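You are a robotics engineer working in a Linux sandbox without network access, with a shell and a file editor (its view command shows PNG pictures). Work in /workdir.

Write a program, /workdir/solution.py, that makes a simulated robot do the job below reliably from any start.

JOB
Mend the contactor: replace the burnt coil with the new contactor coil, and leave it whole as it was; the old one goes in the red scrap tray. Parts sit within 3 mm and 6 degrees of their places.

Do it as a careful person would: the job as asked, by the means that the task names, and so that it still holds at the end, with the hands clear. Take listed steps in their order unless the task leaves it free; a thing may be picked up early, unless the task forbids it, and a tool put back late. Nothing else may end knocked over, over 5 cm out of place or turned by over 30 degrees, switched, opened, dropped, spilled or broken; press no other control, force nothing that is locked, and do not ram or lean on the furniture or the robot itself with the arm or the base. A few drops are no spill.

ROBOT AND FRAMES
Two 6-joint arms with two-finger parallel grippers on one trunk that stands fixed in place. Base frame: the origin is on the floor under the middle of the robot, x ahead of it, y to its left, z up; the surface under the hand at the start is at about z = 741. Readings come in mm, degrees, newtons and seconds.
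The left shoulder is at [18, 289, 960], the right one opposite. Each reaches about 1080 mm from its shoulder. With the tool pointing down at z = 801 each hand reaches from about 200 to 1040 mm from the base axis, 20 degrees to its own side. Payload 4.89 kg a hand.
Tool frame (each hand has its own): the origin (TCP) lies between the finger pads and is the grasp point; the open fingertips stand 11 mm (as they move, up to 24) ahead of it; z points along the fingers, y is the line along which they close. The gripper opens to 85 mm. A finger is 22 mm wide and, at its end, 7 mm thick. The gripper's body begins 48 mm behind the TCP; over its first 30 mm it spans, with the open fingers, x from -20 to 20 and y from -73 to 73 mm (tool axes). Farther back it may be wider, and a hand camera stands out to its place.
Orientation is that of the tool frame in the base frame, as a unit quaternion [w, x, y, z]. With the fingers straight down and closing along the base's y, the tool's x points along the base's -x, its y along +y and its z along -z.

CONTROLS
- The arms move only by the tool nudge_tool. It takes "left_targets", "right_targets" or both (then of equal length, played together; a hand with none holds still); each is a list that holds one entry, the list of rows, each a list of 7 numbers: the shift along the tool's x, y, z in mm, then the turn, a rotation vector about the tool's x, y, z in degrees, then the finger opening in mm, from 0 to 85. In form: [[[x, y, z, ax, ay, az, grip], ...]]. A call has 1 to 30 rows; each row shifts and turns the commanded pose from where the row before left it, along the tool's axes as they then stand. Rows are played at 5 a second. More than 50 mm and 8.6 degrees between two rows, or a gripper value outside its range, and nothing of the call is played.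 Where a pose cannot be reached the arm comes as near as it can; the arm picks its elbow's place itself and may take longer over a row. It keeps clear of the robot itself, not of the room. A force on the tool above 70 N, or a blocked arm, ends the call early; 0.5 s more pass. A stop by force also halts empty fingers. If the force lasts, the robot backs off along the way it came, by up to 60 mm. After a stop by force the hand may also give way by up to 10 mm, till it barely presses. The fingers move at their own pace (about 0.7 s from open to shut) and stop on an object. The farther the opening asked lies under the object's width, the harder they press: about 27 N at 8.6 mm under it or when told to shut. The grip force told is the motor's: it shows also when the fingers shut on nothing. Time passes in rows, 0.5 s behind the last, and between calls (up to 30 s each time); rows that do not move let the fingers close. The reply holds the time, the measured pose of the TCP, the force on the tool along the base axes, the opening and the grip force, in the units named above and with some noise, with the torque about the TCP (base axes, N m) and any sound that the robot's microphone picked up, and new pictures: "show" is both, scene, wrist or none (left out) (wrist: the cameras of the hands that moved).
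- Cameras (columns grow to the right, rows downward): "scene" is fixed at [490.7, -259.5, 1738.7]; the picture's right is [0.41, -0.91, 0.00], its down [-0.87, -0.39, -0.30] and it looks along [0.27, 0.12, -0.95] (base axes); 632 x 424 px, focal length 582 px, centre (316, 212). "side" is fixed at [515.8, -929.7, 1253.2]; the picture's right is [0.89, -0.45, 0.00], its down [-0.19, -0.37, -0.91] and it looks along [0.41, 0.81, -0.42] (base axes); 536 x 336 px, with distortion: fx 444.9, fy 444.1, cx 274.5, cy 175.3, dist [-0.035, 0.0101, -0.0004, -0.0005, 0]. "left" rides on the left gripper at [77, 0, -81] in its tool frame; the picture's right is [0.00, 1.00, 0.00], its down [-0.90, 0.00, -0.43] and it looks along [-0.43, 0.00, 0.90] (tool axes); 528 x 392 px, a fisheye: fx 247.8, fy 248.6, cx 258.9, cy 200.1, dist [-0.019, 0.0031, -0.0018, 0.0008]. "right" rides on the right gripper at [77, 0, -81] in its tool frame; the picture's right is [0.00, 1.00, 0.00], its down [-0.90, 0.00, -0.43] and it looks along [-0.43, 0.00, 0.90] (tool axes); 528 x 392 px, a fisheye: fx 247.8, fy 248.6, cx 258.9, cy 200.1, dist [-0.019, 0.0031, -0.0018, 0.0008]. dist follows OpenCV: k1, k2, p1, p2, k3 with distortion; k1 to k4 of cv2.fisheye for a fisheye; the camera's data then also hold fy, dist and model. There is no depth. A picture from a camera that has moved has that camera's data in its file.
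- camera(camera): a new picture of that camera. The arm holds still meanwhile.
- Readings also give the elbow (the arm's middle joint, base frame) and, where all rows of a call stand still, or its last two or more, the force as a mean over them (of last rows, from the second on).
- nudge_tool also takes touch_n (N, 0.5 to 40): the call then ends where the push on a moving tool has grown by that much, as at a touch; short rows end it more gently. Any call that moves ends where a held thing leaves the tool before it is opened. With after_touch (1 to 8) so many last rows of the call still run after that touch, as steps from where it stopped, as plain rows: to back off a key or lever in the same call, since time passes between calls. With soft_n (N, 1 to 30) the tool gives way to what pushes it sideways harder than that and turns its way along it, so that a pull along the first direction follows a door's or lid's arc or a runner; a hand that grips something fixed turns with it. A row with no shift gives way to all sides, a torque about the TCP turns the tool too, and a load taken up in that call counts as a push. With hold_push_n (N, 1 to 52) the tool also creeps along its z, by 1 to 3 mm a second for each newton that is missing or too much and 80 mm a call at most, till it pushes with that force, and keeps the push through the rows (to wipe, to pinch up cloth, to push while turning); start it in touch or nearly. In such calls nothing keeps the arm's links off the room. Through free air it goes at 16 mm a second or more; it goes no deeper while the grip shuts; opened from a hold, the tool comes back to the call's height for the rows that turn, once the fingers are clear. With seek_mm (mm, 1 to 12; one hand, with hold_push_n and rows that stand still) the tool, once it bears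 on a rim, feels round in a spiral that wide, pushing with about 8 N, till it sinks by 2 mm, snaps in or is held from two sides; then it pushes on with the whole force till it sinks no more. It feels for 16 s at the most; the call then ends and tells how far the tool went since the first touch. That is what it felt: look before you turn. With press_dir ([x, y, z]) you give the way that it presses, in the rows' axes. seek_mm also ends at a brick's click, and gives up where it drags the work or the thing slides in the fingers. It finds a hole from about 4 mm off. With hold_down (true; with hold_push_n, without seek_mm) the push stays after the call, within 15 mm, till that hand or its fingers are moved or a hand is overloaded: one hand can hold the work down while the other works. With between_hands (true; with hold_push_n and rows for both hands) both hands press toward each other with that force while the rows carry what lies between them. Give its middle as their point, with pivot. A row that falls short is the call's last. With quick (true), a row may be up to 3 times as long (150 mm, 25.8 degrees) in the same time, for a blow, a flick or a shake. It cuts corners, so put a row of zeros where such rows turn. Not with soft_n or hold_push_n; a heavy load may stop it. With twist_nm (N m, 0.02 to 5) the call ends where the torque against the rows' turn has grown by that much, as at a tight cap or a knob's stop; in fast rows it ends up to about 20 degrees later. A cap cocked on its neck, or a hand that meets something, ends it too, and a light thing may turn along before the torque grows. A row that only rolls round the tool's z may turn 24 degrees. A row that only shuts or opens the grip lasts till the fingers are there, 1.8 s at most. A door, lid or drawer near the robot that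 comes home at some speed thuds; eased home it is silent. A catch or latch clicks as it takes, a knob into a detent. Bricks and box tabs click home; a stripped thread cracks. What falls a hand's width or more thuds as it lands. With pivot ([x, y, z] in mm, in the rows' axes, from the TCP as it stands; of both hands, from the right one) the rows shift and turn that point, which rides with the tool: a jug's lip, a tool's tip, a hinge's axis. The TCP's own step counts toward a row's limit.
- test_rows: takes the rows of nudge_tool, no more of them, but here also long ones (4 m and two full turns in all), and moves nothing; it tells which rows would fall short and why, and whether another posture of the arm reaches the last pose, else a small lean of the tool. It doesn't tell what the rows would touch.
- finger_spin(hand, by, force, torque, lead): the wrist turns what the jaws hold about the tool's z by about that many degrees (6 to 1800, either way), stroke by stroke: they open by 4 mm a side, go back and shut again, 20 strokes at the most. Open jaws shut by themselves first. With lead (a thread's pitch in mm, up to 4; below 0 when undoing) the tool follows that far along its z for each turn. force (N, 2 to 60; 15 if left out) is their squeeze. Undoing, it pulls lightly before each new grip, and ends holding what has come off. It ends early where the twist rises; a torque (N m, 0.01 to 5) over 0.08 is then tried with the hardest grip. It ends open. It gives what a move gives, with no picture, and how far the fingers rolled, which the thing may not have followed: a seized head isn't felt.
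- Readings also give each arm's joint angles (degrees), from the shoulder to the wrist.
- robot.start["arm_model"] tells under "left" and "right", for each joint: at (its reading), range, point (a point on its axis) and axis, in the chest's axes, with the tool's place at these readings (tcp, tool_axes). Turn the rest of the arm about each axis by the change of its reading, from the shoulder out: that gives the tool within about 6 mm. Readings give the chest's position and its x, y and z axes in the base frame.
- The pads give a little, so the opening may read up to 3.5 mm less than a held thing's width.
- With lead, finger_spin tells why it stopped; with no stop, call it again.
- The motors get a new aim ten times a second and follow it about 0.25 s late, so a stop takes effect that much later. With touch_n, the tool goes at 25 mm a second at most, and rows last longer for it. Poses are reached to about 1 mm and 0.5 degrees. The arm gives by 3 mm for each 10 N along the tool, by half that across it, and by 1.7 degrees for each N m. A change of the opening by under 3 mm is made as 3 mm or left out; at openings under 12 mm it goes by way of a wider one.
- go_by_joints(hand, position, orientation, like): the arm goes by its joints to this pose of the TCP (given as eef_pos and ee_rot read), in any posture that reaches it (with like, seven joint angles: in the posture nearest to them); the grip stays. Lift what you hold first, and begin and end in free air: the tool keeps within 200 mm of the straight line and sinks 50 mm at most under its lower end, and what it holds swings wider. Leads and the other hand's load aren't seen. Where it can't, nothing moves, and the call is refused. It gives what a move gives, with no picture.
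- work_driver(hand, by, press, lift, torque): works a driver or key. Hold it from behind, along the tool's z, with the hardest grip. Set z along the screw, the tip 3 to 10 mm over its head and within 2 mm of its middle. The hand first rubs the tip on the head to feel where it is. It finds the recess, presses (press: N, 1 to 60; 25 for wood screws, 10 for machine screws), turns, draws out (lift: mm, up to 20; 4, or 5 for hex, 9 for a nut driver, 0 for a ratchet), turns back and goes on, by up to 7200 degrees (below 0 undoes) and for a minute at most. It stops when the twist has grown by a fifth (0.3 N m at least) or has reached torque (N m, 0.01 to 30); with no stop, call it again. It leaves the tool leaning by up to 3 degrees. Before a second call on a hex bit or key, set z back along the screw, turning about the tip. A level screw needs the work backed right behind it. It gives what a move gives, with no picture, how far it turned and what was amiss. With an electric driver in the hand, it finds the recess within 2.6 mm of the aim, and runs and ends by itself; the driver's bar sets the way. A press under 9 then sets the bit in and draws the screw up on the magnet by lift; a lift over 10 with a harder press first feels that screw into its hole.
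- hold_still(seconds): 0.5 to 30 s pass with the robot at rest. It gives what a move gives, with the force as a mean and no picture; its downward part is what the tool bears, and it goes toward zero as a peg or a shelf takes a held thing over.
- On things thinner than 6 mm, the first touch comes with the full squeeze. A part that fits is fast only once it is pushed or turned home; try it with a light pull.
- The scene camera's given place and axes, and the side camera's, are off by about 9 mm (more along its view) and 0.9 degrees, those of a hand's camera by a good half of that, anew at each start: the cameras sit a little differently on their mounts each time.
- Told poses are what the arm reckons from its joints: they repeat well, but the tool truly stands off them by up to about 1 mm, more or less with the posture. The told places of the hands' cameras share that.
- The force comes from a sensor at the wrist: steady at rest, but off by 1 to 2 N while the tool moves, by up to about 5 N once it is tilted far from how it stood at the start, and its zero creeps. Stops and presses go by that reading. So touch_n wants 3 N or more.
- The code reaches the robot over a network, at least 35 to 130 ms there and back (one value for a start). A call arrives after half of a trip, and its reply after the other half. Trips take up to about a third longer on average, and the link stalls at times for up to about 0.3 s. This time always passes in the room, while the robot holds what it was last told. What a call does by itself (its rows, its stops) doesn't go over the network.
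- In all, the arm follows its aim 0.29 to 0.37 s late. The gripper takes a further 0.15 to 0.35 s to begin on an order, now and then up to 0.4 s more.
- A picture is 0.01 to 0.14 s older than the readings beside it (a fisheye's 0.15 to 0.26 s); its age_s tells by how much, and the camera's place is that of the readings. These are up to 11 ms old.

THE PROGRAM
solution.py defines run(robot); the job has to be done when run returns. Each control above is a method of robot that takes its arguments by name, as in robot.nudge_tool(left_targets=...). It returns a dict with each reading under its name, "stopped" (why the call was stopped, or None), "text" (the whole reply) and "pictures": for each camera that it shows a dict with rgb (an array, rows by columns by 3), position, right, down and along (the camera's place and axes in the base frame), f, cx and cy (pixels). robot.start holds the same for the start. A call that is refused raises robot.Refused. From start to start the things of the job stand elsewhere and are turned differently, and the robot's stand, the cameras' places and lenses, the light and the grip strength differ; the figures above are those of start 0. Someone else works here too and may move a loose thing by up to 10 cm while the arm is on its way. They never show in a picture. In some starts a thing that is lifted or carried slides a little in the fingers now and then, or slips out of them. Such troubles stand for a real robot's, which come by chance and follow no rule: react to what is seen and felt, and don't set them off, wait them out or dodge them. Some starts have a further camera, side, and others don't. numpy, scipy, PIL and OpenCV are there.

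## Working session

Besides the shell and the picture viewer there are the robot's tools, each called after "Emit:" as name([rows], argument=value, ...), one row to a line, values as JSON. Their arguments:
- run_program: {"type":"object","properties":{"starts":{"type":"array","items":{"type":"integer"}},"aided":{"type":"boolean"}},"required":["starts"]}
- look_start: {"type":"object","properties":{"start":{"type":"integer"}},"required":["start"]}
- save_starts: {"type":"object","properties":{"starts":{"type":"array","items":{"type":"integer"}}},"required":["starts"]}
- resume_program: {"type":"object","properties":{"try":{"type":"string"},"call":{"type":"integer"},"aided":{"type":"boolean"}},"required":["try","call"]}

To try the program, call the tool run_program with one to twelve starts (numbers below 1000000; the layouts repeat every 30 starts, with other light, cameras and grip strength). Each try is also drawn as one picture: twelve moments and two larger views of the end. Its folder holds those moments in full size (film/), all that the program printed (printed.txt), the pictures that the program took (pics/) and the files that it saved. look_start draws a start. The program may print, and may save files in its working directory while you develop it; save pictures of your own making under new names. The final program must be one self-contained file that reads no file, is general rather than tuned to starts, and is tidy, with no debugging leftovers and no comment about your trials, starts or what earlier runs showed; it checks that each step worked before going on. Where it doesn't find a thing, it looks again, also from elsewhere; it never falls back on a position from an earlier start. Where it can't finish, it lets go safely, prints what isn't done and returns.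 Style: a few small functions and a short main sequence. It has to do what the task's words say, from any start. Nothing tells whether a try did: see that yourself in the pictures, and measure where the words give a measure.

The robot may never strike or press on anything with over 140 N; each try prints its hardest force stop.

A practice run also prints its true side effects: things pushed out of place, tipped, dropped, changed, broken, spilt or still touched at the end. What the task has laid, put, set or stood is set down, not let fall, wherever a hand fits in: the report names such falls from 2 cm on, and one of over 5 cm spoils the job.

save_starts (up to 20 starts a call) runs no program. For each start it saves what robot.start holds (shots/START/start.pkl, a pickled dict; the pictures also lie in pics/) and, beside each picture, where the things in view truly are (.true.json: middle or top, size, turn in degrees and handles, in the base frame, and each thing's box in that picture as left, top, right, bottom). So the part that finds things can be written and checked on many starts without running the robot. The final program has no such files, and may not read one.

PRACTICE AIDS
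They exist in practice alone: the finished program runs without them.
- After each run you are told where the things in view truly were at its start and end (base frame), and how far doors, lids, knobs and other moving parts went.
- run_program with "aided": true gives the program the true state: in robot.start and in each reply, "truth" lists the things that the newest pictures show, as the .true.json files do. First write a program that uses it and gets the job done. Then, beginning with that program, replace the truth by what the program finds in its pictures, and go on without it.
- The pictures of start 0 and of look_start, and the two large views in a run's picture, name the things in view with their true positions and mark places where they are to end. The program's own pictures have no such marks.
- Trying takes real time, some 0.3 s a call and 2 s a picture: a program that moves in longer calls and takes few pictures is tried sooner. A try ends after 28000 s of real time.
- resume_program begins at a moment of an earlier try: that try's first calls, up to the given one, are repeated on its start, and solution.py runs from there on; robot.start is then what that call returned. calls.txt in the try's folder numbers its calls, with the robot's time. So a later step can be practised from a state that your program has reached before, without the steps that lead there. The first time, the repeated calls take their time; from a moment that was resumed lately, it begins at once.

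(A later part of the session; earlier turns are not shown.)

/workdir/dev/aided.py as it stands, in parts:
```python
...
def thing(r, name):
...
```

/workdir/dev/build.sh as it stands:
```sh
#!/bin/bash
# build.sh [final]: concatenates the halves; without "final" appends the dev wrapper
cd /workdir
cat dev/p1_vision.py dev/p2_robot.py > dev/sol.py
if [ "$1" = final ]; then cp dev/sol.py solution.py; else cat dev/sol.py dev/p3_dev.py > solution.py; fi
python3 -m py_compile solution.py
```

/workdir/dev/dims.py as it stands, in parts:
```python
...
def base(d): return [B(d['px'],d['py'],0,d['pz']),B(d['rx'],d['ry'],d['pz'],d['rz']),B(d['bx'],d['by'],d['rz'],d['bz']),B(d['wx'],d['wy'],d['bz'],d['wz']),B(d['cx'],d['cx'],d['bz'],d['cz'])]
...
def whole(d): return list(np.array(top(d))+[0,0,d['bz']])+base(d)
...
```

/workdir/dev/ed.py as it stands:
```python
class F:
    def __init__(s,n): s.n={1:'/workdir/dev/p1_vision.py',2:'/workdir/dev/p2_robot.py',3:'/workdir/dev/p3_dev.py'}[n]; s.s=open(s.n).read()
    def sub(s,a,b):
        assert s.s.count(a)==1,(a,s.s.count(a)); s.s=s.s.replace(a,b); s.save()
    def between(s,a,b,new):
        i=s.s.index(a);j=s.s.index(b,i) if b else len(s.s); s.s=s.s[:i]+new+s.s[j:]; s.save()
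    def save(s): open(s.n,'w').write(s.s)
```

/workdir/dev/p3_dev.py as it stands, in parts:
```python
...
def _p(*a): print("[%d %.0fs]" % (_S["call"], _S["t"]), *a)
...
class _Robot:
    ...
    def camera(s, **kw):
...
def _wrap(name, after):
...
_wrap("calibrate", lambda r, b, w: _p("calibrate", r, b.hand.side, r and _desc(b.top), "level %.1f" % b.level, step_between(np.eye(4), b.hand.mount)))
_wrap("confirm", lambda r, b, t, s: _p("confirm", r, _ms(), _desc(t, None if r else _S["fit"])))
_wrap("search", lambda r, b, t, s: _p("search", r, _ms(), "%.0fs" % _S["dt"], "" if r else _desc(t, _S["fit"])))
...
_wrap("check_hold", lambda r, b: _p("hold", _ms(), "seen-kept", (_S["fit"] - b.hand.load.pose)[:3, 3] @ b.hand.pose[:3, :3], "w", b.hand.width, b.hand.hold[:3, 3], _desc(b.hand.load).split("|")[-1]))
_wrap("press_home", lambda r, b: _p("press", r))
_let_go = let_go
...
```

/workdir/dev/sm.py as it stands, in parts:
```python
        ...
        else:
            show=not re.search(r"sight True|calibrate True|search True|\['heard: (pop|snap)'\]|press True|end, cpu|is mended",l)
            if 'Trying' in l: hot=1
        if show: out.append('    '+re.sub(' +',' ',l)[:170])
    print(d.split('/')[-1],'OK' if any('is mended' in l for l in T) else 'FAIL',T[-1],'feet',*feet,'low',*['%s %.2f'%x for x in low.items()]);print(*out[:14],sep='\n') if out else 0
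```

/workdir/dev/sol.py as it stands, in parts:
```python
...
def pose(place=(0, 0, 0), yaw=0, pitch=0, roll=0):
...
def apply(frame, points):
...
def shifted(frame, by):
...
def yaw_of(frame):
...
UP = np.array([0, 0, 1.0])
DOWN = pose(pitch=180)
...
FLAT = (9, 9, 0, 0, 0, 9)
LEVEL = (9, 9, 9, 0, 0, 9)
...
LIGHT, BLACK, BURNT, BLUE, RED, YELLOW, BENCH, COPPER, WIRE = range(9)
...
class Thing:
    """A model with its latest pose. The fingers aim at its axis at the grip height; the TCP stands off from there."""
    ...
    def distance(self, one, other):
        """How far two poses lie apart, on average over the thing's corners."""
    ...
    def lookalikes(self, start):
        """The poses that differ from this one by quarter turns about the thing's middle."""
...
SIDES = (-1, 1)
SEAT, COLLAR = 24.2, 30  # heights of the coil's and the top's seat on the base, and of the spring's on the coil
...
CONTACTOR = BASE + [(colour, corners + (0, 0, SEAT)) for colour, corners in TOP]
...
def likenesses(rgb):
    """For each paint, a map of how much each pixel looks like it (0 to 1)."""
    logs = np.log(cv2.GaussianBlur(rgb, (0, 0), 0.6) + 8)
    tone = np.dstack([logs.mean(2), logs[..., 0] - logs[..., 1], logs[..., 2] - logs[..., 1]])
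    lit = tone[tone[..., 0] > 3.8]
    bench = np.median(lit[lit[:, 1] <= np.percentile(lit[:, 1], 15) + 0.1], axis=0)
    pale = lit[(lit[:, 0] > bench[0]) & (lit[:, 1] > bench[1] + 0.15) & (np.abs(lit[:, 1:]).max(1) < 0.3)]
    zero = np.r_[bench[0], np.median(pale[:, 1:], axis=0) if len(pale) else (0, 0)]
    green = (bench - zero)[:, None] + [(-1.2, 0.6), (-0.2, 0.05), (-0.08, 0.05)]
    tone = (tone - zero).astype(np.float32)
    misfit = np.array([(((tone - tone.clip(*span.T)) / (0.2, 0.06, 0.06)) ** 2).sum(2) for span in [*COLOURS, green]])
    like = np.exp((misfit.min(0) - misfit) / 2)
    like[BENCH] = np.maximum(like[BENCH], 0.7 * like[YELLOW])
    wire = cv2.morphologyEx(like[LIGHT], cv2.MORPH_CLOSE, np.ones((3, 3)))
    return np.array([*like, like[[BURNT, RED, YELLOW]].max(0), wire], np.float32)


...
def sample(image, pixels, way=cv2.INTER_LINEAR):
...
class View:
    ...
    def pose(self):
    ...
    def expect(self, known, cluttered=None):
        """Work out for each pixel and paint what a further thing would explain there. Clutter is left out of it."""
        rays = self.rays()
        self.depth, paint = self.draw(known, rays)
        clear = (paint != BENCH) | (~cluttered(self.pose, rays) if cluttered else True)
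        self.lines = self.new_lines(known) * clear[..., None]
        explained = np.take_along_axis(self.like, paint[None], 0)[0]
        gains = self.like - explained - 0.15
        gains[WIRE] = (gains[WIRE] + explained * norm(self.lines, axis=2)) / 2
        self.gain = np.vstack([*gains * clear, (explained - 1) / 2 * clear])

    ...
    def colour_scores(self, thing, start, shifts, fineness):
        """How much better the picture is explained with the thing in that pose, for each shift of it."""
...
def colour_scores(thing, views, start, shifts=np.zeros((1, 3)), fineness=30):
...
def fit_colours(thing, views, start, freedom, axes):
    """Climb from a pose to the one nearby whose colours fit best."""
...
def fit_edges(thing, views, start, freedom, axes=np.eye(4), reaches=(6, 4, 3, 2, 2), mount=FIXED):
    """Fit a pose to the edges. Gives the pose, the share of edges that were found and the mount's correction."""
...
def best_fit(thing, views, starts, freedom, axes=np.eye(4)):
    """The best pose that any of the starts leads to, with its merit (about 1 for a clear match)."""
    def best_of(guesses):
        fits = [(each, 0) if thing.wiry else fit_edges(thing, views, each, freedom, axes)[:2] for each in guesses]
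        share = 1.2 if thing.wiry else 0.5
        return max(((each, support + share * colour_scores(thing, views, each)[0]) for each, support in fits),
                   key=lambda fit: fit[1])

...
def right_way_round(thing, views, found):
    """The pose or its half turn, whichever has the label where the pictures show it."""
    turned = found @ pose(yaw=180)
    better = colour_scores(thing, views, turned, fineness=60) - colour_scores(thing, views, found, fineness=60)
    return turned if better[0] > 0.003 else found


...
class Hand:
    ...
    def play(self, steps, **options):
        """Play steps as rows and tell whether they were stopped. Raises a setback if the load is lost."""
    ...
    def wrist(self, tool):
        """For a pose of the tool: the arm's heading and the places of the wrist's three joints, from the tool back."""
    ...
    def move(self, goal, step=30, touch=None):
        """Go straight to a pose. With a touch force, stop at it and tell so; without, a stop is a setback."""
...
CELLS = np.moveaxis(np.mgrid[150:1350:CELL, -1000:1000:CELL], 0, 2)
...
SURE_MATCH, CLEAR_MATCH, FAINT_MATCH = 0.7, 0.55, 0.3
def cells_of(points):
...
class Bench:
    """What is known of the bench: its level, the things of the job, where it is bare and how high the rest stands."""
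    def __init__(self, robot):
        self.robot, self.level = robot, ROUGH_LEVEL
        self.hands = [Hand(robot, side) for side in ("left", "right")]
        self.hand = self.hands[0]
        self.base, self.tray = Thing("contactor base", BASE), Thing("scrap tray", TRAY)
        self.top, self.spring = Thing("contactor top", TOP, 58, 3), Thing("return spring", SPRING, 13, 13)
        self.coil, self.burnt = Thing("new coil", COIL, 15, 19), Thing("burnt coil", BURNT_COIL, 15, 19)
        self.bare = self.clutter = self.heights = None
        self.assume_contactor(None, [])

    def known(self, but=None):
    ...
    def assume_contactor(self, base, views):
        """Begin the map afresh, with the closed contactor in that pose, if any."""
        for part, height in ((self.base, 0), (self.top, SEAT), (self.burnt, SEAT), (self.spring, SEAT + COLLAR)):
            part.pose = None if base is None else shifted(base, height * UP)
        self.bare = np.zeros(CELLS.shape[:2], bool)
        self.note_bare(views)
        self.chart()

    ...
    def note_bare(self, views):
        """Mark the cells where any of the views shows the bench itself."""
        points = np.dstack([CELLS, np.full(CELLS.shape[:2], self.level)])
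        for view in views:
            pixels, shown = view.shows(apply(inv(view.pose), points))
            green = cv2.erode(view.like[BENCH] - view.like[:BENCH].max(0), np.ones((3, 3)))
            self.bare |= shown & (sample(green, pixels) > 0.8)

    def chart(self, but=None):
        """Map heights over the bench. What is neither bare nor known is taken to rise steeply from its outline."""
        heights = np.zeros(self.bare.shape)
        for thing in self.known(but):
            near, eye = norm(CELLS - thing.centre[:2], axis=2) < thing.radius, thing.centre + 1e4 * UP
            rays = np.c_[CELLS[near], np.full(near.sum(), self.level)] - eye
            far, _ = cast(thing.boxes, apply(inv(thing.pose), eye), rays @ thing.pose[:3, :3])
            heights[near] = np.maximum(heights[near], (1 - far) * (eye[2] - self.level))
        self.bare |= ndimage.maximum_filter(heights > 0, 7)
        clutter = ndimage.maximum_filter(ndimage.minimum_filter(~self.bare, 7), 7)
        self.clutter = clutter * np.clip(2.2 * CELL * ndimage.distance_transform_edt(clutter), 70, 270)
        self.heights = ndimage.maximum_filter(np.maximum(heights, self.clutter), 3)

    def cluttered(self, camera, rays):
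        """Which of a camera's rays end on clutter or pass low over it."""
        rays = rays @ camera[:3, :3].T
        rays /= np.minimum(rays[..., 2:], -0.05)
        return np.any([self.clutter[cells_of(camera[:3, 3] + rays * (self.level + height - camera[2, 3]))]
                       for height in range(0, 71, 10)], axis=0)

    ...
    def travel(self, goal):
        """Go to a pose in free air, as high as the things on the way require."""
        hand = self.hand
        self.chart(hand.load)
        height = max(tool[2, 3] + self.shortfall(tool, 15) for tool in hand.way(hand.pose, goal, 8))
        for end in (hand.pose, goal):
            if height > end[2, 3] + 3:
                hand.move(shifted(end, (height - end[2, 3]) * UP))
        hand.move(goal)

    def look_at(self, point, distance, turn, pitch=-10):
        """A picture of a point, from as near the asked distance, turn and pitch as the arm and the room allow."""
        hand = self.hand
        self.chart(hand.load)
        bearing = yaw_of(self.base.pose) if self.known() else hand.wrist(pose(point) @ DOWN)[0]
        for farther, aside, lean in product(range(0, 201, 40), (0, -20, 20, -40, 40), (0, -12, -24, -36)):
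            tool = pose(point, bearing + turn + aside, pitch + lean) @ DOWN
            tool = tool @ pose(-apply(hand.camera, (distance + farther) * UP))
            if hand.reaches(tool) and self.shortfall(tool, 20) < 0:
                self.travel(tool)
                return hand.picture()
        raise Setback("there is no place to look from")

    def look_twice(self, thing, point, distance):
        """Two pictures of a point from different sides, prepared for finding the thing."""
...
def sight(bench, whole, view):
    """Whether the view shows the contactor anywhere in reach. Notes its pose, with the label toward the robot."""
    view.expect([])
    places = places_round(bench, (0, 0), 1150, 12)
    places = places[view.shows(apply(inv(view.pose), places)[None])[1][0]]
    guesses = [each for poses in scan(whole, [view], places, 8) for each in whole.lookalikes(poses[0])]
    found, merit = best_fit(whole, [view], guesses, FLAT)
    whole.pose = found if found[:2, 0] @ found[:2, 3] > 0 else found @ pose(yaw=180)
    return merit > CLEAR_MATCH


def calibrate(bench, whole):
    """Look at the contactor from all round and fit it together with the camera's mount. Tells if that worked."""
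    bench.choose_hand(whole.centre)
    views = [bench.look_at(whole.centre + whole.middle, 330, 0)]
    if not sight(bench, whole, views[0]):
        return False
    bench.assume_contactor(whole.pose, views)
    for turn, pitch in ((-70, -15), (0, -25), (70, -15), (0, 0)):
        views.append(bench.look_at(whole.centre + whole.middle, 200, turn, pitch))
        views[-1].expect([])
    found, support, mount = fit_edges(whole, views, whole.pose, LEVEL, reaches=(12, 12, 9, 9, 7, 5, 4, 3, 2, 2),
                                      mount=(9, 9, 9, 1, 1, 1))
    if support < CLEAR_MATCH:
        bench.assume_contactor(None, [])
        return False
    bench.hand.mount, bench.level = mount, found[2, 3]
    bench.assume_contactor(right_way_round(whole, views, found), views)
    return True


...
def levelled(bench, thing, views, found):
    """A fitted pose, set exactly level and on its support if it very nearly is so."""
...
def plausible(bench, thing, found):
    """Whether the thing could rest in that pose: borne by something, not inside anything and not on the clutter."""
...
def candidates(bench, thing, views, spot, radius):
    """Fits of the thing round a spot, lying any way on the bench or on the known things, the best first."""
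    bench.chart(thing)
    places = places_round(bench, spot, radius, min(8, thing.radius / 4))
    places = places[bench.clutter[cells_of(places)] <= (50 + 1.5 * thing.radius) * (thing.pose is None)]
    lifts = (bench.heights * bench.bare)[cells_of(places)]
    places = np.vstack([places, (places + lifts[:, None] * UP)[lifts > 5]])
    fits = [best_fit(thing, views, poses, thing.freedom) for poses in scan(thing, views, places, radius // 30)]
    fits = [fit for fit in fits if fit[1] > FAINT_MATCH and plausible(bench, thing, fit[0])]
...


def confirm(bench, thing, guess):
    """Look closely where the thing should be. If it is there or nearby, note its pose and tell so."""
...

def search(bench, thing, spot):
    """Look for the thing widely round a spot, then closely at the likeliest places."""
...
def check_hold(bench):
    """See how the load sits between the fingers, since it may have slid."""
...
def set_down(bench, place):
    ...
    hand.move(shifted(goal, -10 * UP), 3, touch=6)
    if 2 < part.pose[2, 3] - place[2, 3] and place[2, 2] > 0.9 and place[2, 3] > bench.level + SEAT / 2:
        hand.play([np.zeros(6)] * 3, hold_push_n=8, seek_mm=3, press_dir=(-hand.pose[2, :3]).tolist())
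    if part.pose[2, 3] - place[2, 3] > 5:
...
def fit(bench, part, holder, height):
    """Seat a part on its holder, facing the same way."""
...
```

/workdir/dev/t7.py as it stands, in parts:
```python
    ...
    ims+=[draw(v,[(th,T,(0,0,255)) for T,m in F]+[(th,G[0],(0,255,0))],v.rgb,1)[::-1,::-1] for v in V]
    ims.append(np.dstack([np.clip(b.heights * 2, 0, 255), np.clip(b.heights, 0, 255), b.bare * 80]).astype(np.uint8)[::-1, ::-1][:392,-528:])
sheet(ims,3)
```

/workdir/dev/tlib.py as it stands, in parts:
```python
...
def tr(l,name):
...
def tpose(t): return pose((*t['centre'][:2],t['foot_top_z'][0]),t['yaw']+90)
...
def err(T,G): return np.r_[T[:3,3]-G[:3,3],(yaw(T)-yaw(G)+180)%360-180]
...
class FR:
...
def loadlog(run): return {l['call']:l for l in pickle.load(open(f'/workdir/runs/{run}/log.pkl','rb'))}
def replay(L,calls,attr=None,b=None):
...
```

View /workdir/dev/m1.png

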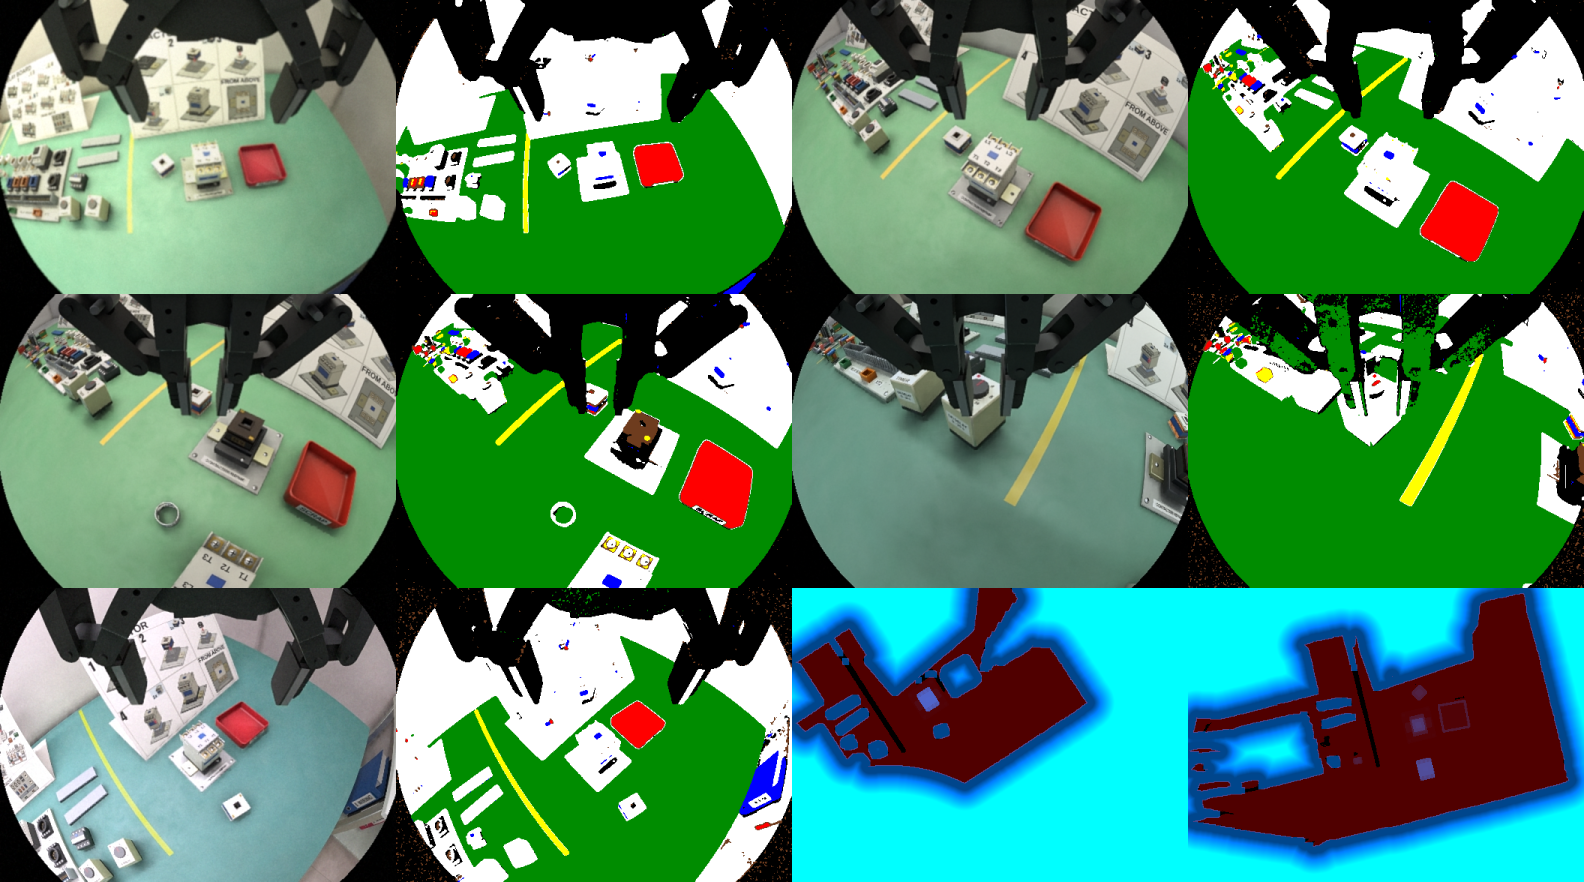

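```bash
cd /workdir/dev && python3 - <<'E'
from ed import F
f=F(1)
f.sub("    wire = cv2.morphologyEx(","    like[BLUE] = np.maximum(like[BLUE], 0.4 * (1 - like[LIGHT]))\n    wire = cv2.morphologyEx(")
f.sub('''        clear = (paint != BENCH) | (~cluttered(self.pose, rays) if cluttered else True)
''','''        clear = np.ones(paint.shape, bool)
        if cluttered:
            crossings = cluttered(self.pose, rays) & (paint == BENCH) & (self.like[BENCH] < 0.9)
            clear = ~ndimage.maximum_filter(ndimage.binary_propagation(crossings[0], mask=crossings.any(0)), 5)
''')
f=F(2)
f.sub('''"""Which of a camera's rays end on clutter or pass low over it."""''','''"""For each of several heights from the bench upward: which of a camera's rays are over clutter there."""''')
f.sub('''        return np.any([self.clutter[cells_of(camera[:3, 3] + rays * (self.level + height - camera[2, 3]))]
                       for height in range(0, 71, 10)], axis=0)''','''        return np.array([self.clutter[cells_of(camera[:3, 3] + rays * (self.level + height - camera[2, 3]))] > 0
                         for height in range(0, 81, 10)])''')
f.sub('''            green = cv2.erode(view.like[BENCH] - view.like[:BENCH].max(0), np.ones((3, 3)))
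            self.bare |= shown & (sample(green, pixels) > 0.8)''','''            green = cv2.erode(view.like[BENCH] - view.like[[LIGHT, BLACK, YELLOW]].max(0), np.ones((3, 3)))
            self.votes += shown * np.where(sample(green, pixels) > 0.8, 3, -1)''')
f.sub('"""Mark the cells where any of the views shows the bench itself."""','"""Let each view vote on the cells: for those where it shows the bare bench, against the others."""')
f.sub("self.bare = self.clutter","self.votes = self.clutter")
f.sub('''        self.bare = np.zeros(CELLS.shape[:2], bool)
''','''        for view in views:
            view.expect(self.known())
        self.votes = np.zeros(CELLS.shape[:2])
''')
f.sub("np.zeros(self.bare.shape)","np.zeros(self.votes.shape)")
f.sub('''        self.bare |= ndimage.maximum_filter(heights > 0, 7)
        clutter = ndimage.maximum_filter(ndimage.minimum_filter(~self.bare, 7), 7)
''','''        self.votes[ndimage.maximum_filter(heights > 0, 7)] = 100
        clutter = ndimage.maximum_filter(ndimage.minimum_filter(self.votes <= 0, 7), 9)
''')
f.sub("(bench.heights * bench.bare)[cells_of(places)]","(bench.heights * (bench.clutter == 0))[cells_of(places)]")
f.sub("self.heights = ndimage.maximum_filter(np.maximum(heights, self.clutter), 3)","self.heights = np.maximum(ndimage.maximum_filter(heights, 3), self.clutter)")
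f.between("        bearing = yaw_of(self.base.pose)","            tool = tool @ pose(-apply",'''        heading = hand.wrist(pose(point) @ DOWN)[0]
        turn += yaw_of(self.base.pose) - heading if self.known() else 0
        for farther, share, lean in product(range(0, 201, 40), (1, 0.7), range(0, -41, -10)):
            tool = pose(point, heading, lean) @ pose(yaw=share * turn, pitch=pitch) @ DOWN
''')
f.sub('''    found, merit = best_fit(whole, [view], guesses, FLAT)
''','''    found, _ = best_fit(whole, [view], guesses, FLAT)
    sight_line = found[:3, 3] - view.pose[:3, 3]
    found, merit = best_fit(whole, [view], [shifted(found, k * sight_line / sight_line[2]) for k in (-12, 0, 12)], FLAT)
''')
f.between("        views.append(bench.look_at(whole.centre + whole.middle, 200","    if support < CLEAR",'''        views.append(bench.look_at(whole.centre + whole.middle, 200, turn, pitch))
    for view in views:
        view.expect([])
    starts = [fit_colours(whole, views, shifted(whole.pose, height * UP), LEVEL, np.eye(4)) for height in (-10, 10)]
    starts += [shifted(starts[0], 6 * i * axis) for axis in np.eye(3) for i in SIDES]
    fits = [fit_edges(whole, views, start, LEVEL, reaches=(12, 12, 9, 9, 7, 5, 4, 3, 2, 2), mount=(9, 9, 9, 1, 1, 1))
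            for start in starts]
    found, support, mount = max(fits, key=lambda fit: fit[1])
''')
f.sub("bench.assume_contactor(right_way_round(whole, views, found), views)","bench.assume_contactor(right_way_round(whole, views[2], found), views)")
f.between("def confirm(","def search(",'''def oriented(bench, thing, found):
    """The pose with the label on the side where a low look shows it. A lying spring's head is its nearer end."""
    if thing.wiry:
        away = found[:2, 2] @ (found[:3, 3] - bench.hand.shoulder)[:2] > 1
        return found @ pose(2 * thing.middle, pitch=180) if away else found
    if thing not in (bench.top, bench.coil):
        return found
    turn = (np.degrees(np.arctan2(found[1, 0], found[0, 0])) - yaw_of(bench.base.pose) + 90) % 180 - 90
    views = [bench.look_at(apply(found, thing.middle), 170 + thing.radius, turn + aside, -25) for aside in (30, -30)]
    for view in views:
        view.expect(bench.known(thing))
    return right_way_round(thing, views, found)


def confirm(bench, thing, guess, follow=True):
    """Look closely where the thing should be, and follow it if it shows nearby. Notes its pose if it is found."""
    spot = apply(guess, thing.middle)
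    views = bench.look_twice(thing, spot, 170 + thing.radius)
    bench.chart(thing)
    found, merit = best_fit(thing, views, [guess], thing.freedom)
    unsure = guess is not thing.pose or merit < SURE_MATCH or thing.distance(found, guess) > 4
    if unsure:
        starts = [found] + [fit[0] for fit in candidates(bench, thing, views, spot, 150)[:1]]
        seats = [shifted(bench.base.pose, height * UP) for height in (SEAT, SEAT + COLLAR)]
        found, _ = best_fit(thing, views, sum(map(thing.lookalikes, starts), seats), thing.freedom)
        found, merit = best_fit(thing, views, thing.lookalikes(found), thing.freedom)
    if merit < FAINT_MATCH or not plausible(bench, thing, found):
        return False
    if norm(apply(found, thing.middle) - spot) > 40:
        return follow and confirm(bench, thing, found, False)
    if merit < CLEAR_MATCH:
        return False
    found = levelled(bench, thing, views, found)
    thing.pose = oriented(bench, thing, found) if unsure else found
    return True


''')
f.sub("right_way_round(whole, views[2], found)","right_way_round(whole, views[2:3], found)")
f=F(1)
f.sub("return turned if better[0] > 0.003 else found","return turned if better[0] > 0 else found")
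f.sub("share = 1.2 if","share = 1.05 if")
f=F(3)
f.sub("b.bare * 80","(b.votes > 0) * 80")
f.sub('lambda r, b, t, s: _p("confirm"','lambda r, b, t, *s: _p("confirm"')
f.sub('_wrap("press_home"','''_wrap("right_way_round", lambda r, t, v, f: _p("label", t.name, "%.3f" % (colour_scores(t, v, r, fineness=60) - colour_scores(t, v, r @ pose(yaw=180), fineness=60))[0]))
_wrap("press_home"''')
f=F(2)
f.sub('''                hand.move(shifted(end, (height - end[2, 3]) * UP))
        hand.move(goal)''','''                hand.move(shifted(end, (height - end[2, 3]) * UP), step)
        hand.move(goal, step)''')
f.sub('''        hand = self.hand
        self.chart(hand.load)
        height =''','''        hand, step = self.hand, 14 if self.hand.load else 30
        self.chart(hand.load)
        height =''')
f.between("    if 2 < part.pose[2, 3] - place[2, 3] and","        hand.play([np.zeros(6)] * 3, hold_push",'''    if part.pose[2, 3] - place[2, 3] > 2.5:
        check_hold(bench)
    if part.pose[2, 3] - place[2, 3] > 2 and place[2, 2] > 0.9 and place[2, 3] > bench.level + SEAT / 2:
''')
E
./build.sh; cd ..; sed -i 's/b.bare \* 80/(b.votes>0)*80/' dev/t7.py; cat > dev/t9.py <<'E'
from tlib import *
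import sol
W=Thing('c',CONTACTOR)
for run in sys.argv[1:]:
    L=loadlog(run);K=[k for k in sorted(L) if L[k]['level']==741][-5:] if 'start3' not in run else sorted(L)[:5]
    b=Bench(FR);b,V,_=replay(L,K,None,b);b.assume_contactor(None,[]);it=iter(V);b.look_at=lambda *a:next(it);b.choose_hand=lambda p:0;W.pose=pose((800,0,741))
    S=[];fe=sol.fit_edges
    def g(*a,**k):
        r=fe(*a,**k)
        if 'mount' in k: S.append(r[1])
        return r
    sol.fit_edges=g;t0=time.time();ok=calibrate(b,W);sol.fit_edges=fe
    for v in V:v.expect([])
    B=b.base.pose
    print(run,ok,(np.array(S)*100).astype(int),ok and err(b.top.pose,tpose(tr(L[K[-1]],'contactor top'))),'label %.3f'%(colour_scores(W,V[2:3],B,fineness=60)-colour_scores(W,V[2:3],B@pose(yaw=180),fineness=60))[0],'%.0fs'%(time.time()-t0))
E
python3 dev/t9.py 012_start3 012_start4 012_start19 012_start21 & python3 dev/t9.py 011_start0 011_start9 011_start26; wait
```

```text
Traceback (most recent call last):
  File "/workdir/dev/t9.py", line 12, in <module>
    sol.fit_edges=g;t0=time.time();ok=calibrate(b,W);sol.fit_edges=fe
                                      ~~~~~~~~~^^^^^
  File "/workdir/dev/tlib.py", line 20, in calibrate
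    V=[mkview(l,h) for l in L if l['tag'] in('survey','cal')]
                            ^
TypeError: 'Bench' object is not iterable
Traceback (most recent call last):
  File "/workdir/dev/t9.py", line 12, in <module>
    sol.fit_edges=g;t0=time.time();ok=calibrate(b,W);sol.fit_edges=fe
                                      ~~~~~~~~~^^^^^
  File "/workdir/dev/tlib.py", line 20, in calibrate
    V=[mkview(l,h) for l in L if l['tag'] in('survey','cal')]
                            ^
TypeError: 'Bench' object is not iterable
```

```bash
cd /workdir; sed -i 's/ok=calibrate/ok=sol.calibrate/' dev/t9.py; python3 dev/t9.py 012_start3 012_start4 012_start19 012_start21 & python3 dev/t9.py 011_start0 011_start9 011_start26; wait
```

```text
011_start0 True [80 80 80 80 80 80 80 80] [ 1.  -0.3  0.3 -0.5] label 0.037 7s
011_start9 True [80 80 80 80 80 80 80 80] [-0.7 -0.1  0.2  0. ] label 0.037 8s
011_start26 True [77 77 77 77 77 77 77 77] [-0.9  0.7 -0.2 -0.1] label 0.038 10s
012_start3 True [66 66 57 66 66 66 66 66] [ 0.2 -0.6 -0.6 -0. ] label 0.037 8s
012_start4 True [76 76 76 76 76 76 76 76] [0.2 1.1 0.6 0.6] label 0.037 7s
012_start19 True [79 79 79 79 79 79 79 79] [-0.7  0.5 -0.2 -0.3] label 0.037 8s
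012_start21 True [74 74 74 74 74 74 74 74] [-0.8 -0.4  0.4  0.4] label 0.037 7s
```

Emit:
run_program(starts=[12,19,3,6,7,10], aided=true)

```text
start 12: the program ran to its end; ended at 248 s after 72 calls; force stops 0; side effects: none; picture: runs/013_start12/film.png
truly, at the start (base frame, mm): contactor coil middle [750.0, 18.0, 764.0], turned -44.0 degrees; contactor top middle [915.0, 160.0, 811.0], turned -57.0 degrees; scrap top [998.0, 35.0, 751.0], turned -60.0 degrees; plug-in timer middle [658.0, 419.0, 781.0], turned -50.0 degrees; plug-in timer middle [706.0, 345.0, 781.0], turned -65.0 degrees; auxiliary contact block middle [734.0, 467.0, 765.0], turned -66.0 degrees; duct cover middle [820.0, 467.0, 753.0], turned -54.0 degrees
truly, at the end (base frame, mm): contactor coil middle [750.0, 18.0, 764.0], turned -44.0 degrees; contactor top middle [915.0, 160.0, 811.0], turned -57.0 degrees; scrap top [998.0, 35.0, 751.0], turned -60.0 degrees; offcut tin middle [671.0, -648.0, 825.0], turned 131.0 degrees; red scrap tray middle [998.0, 35.0, 761.0], turned -60.0 degrees

start 19: the program ran to its end; ended at 304 s after 134 calls; force stops 0; side effects: none; picture: runs/013_start19/film.png
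truly, at the start (base frame, mm): contactor coil middle [922.0, -248.0, 755.0], turned 47.0 degrees; contactor top middle [790.0, -244.0, 802.0], turned -76.0 degrees; scrap top [826.0, -389.0, 742.0], turned -79.0 degrees; plug-in timer middle [634.0, 87.0, 771.0], turned -69.0 degrees; plug-in timer middle [656.0, 1.0, 771.0], turned -84.0 degrees; auxiliary contact block middle [722.0, 106.0, 756.0], turned -85.0 degrees; duct cover middle [804.0, 77.0, 744.0], turned -73.0 degrees; red scrap tray middle [826.0, -389.0, 752.0], turned -79.0 degrees
truly, at the end (base frame, mm): contactor coil middle [922.0, -248.0, 755.0], turned 47.0 degrees; return spring middle [693.0, -27.0, 753.0], turned 144.0 degrees; contactor top middle [610.0, -274.0, 778.0], turned -76.0 degrees; burnt coil middle [790.0, -243.0, 779.0], turned -76.0 degrees; scrap top [826.0, -389.0, 742.0], turned -79.0 degrees; plug-in timer middle [656.0, 1.0, 771.0], turned -84.0 degrees; plug-in timer middle [634.0, 87.0, 771.0], turned -69.0 degrees; auxiliary contact block middle [722.0, 106.0, 756.0], turned -85.0 degrees; duct cover middle [804.0, 77.0, 744.0], turned -73.0 degrees; duct cover middle [870.0, 93.0, 744.0], turned -78.0 degrees; fuse cartridge middle [664.0, 541.0, 763.0], turned -76.0 degrees; red scrap tray middle [826.0, -389.0, 752.0], turned -79.0 degrees; fuse cartridge middle [652.0, 604.0, 763.0], turned -76.0 degrees; fuse cartridge middle [633.0, 665.0, 763.0], turned -76.0 degrees; leaflet middle [1084.0, -235.0, 871.0], turned -71.0 degrees

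start 3: the program ran to its end; ended at 506 s after 260 calls; force stops 0; side effects: none; picture: runs/013_start3/film.png
truly, at the start (base frame, mm): contactor coil middle [774.0, -239.0, 748.0], turned 39.0 degrees; contactor top middle [745.0, -345.0, 795.0], turned -85.0 degrees; scrap top [758.0, -495.0, 735.0], turned -88.0 degrees; plug-in timer middle [649.0, -83.0, 764.0], turned -93.0 degrees; plug-in timer middle [642.0, 5.0, 764.0], turned -78.0 degrees; auxiliary contact block middle [731.0, 11.0, 749.0], turned -94.0 degrees; red scrap tray middle [758.0, -495.0, 745.0], turned -88.0 degrees; duct cover middle [807.0, -31.0, 737.0], turned -82.0 degrees
truly, at the end (base frame, mm): contactor coil middle [744.0, -346.0, 772.0], turned -85.0 degrees; contactor top middle [745.0, -345.0, 795.0], turned -85.0 degrees; burnt coil middle [758.0, -494.0, 752.0], turned -88.0 degrees; scrap top [758.0, -495.0, 735.0], turned -88.0 degrees; red scrap tray middle [758.0, -495.0, 745.0], turned -88.0 degrees; leaflet middle [997.0, -335.0, 864.0], turned -83.0 degrees; plug-in timer middle [649.0, -83.0, 764.0], turned -93.0 degrees; duct cover middle [807.0, -31.0, 737.0], turned -82.0 degrees; duct cover middle [875.0, -25.0, 737.0], turned -87.0 degrees; plug-in timer middle [642.0, 5.0, 764.0], turned -78.0 degrees; auxiliary contact block middle [731.0, 11.0, 749.0], turned -94.0 degrees; fuse cartridge middle [738.0, 513.0, 756.0], turned -85.0 degrees; fuse cartridge middle [740.0, 449.0, 756.0], turned -85.0 degrees

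start 6: the program ran to its end; ended at 491 s after 234 calls; force stops 0; side effects: none; picture: runs/013_start6/film.png
truly, at the start (base frame, mm): contactor coil middle [766.0, 98.0, 757.0], turned 19.0 degrees; contactor top middle [900.0, 149.0, 804.0], turned -57.0 degrees; scrap top [983.0, 24.0, 744.0], turned -60.0 degrees; plug-in timer middle [644.0, 409.0, 774.0], turned -50.0 degrees; plug-in timer middle [692.0, 335.0, 774.0], turned -65.0 degrees; auxiliary contact block middle [720.0, 457.0, 758.0], turned -66.0 degrees; duct cover middle [807.0, 456.0, 746.0], turned -54.0 degrees
truly, at the end (base frame, mm): contactor coil middle [899.0, 149.0, 781.0], turned -56.0 degrees; contactor top middle [900.0, 149.0, 804.0], turned -57.0 degrees; burnt coil middle [982.0, 24.0, 766.0], turned 90.0 degrees; scrap top [983.0, 24.0, 744.0], turned -60.0 degrees; red scrap tray middle [983.0, 24.0, 754.0], turned -60.0 degrees; leaflet middle [1125.0, 190.0, 873.0], turned -49.0 degrees; plug-in timer middle [692.0, 335.0, 774.0], turned -65.0 degrees; duct cover middle [807.0, 456.0, 746.0], turned -54.0 degrees; plug-in timer middle [644.0, 409.0, 774.0], turned -50.0 degrees; auxiliary contact block middle [720.0, 457.0, 758.0], turned -66.0 degrees; duct cover middle [864.0, 493.0, 746.0], turned -59.0 degrees; wire offcut middle [630.0, -672.0, 806.0], turned 133.0 degrees; offcut tin middle [652.0, -658.0, 818.0], turned 131.0 degrees

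start 7: the program ran to its end; ended at 554 s after 259 calls; force stops 0; side effects: none; picture: runs/013_start7/film.png
truly, at the start (base frame, mm): contactor coil middle [842.0, -124.0, 766.0], turned 31.0 degrees; contactor top middle [782.0, -288.0, 813.0], turned -80.0 degrees; scrap top [808.0, -435.0, 753.0], turned -83.0 degrees; plug-in timer middle [651.0, 53.0, 783.0], turned -73.0 degrees; plug-in timer middle [666.0, -34.0, 783.0], turned -88.0 degrees; auxiliary contact block middle [740.0, 66.0, 767.0], turned -89.0 degrees; red scrap tray middle [808.0, -435.0, 763.0], turned -83.0 degrees; duct cover middle [819.0, 31.0, 755.0], turned -77.0 degrees
truly, at the end (base frame, mm): contactor coil middle [782.0, -288.0, 790.0], turned -80.0 degrees; contactor top middle [782.0, -288.0, 813.0], turned -80.0 degrees; burnt coil middle [808.0, -435.0, 770.0], turned -84.0 degrees; scrap top [808.0, -435.0, 753.0], turned -83.0 degrees; red scrap tray middle [808.0, -435.0, 763.0], turned -83.0 degrees; leaflet middle [1041.0, -311.0, 882.0], turned -74.0 degrees; plug-in timer middle [668.0, -32.0, 783.0], turned -77.0 degrees; duct cover middle [819.0, 31.0, 755.0], turned -77.0 degrees; duct cover middle [886.0, 43.0, 755.0], turned -82.0 degrees; plug-in timer middle [651.0, 53.0, 783.0], turned -73.0 degrees; auxiliary contact block middle [740.0, 66.0, 767.0], turned -89.0 degrees; fuse cartridge middle [712.0, 504.0, 774.0], turned -80.0 degrees; fuse cartridge middle [705.0, 568.0, 774.0], turned -80.0 degrees; fuse cartridge middle [690.0, 630.0, 774.0], turned -80.0 degrees

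start 10: the program ran to its end; ended at 415 s after 207 calls; force stops 0; side effects: none; picture: runs/013_start10/film.png
truly, at the start (base frame, mm): contactor coil middle [878.0, -111.0, 759.0], turned -26.0 degrees; contactor top middle [831.0, -280.0, 806.0], turned -81.0 degrees; scrap top [855.0, -428.0, 746.0], turned -84.0 degrees; plug-in timer middle [703.0, 62.0, 775.0], turned -74.0 degrees; plug-in timer middle [717.0, -25.0, 775.0], turned -89.0 degrees; auxiliary contact block middle [792.0, 74.0, 760.0], turned -90.0 degrees; duct cover middle [871.0, 38.0, 748.0], turned -78.0 degrees
truly, at the end (base frame, mm): contactor coil middle [831.0, -279.0, 783.0], turned -81.0 degrees; contactor top middle [831.0, -280.0, 806.0], turned -81.0 degrees; burnt coil middle [855.0, -428.0, 763.0], turned -84.0 degrees; scrap top [855.0, -428.0, 746.0], turned -84.0 degrees; red scrap tray middle [855.0, -428.0, 756.0], turned -84.0 degrees; leaflet middle [1115.0, -249.0, 875.0], turned -79.0 degrees; plug-in timer middle [717.0, -25.0, 775.0], turned -89.0 degrees; duct cover middle [871.0, 38.0, 748.0], turned -78.0 degrees; duct cover middle [938.0, 49.0, 748.0], turned -83.0 degrees; plug-in timer middle [703.0, 62.0, 775.0], turned -74.0 degrees; auxiliary contact block middle [792.0, 74.0, 760.0], turned -90.0 degrees
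```

```bash
cd /workdir && sed -i 's/r"sight True|/r"label .* 0.0[2-9]|label .* 0.[1-9]|: dropped|sight True|/; s/out\[:14\]/out[:int(__import__("os").environ.get("N",12))]/' dev/sm.py && python3 dev/sm.py 013
```

```text
Traceback (most recent call last):
  File "/workdir/dev/sm.py", line 8, in <module>
    n=m[2].split()[-1] if 'coil' not in m[2] else m[2].split()[0];low[n]=min(low.get(n,9),float(m[1].split(',')[-1]))
                                                                                          ~~~~~^^^^^^^^^^^^^^^^^^^^^
ValueError: could not convert string to float: ''
```

```bash
cd /workdir && cat dev/sm.py && cat dev/build.sh && cat dev/pr.sh && wc -l dev/p*.py
```

```text
"""summary of runs: prints only the unusual lines"""
import sys,re,glob,numpy as np
for d in sorted(sum([glob.glob(f'/workdir/runs/{a}*') for a in sys.argv[1:]],[]),key=lambda d:(d.split('_')[0],int(d.split('start')[1]))):
    T=[l.rstrip() for l in open(d+'/printed.txt') if l.strip()];out=[];low={};feet=[];hot=0
    for l in T:
        m=re.search(r'confirm True \[(.*?)\] (.*?) at .*tilt (\d+)( \| err \[(.*?)\] yaw (\S+) truetilt (\S+))?',l);show=False
        if m:
            n=m[2].split()[-1] if 'coil' not in m[2] else m[2].split()[0];low[n]=min(low.get(n,9),float(m[1].split(',')[-1]))
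            if m[4]: show=np.abs(np.array(m[5].split(),float)).max()>2.6 or abs(float(m[7])-int(m[3]))>4 or n in('top','new') and abs(float(m[6]))>3
            show|=int(m[3])>4 or hot>0;hot-=1
        elif 'let go' in l: feet.append(l.split()[5])
        elif ' hold ' in l:
            m=re.search(r'err \[(.*?)\]',l);show=bool(m) and np.abs(np.array(m[1].split(),float)).max()>2.6
        elif ' plan ' in l: show=bool(re.search(r'[ -](15|30|45|60)\.\]',l)) or hot>=0
        else:
            show=not re.search(r"label .* 0.0[2-9]|label .* 0.[1-9]|: dropped|sight True|calibrate True|search True|\['heard: (pop|snap)'\]|press True|end, cpu|is mended",l)
            if 'Trying' in l: hot=1
        if show: out.append('    '+re.sub(' +',' ',l)[:170])
    print(d.split('/')[-1],'OK' if any('is mended' in l for l in T) else 'FAIL',T[-1],'feet',*feet,'low',*['%s %.2f'%x for x in low.items()]);print(*out[:int(__import__("os").environ.get("N",12))],sep='\n') if out else 0
#!/bin/bash
# build.sh [final]: concatenates the halves; without "final" appends the dev wrapper
cd /workdir
cat dev/p1_vision.py dev/p2_robot.py > dev/sol.py
if [ "$1" = final ]; then cp dev/sol.py solution.py; else cat dev/sol.py dev/p3_dev.py > solution.py; fi
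python3 -m py_compile solution.py
#!/bin/bash
grep -v '^ *$' /workdir/runs/$1/printed.txt | cut -c1-${2:-200}
  443 dev/p1_vision.py
  603 dev/p2_robot.py
   78 dev/p3_dev.py
 1124 total
```

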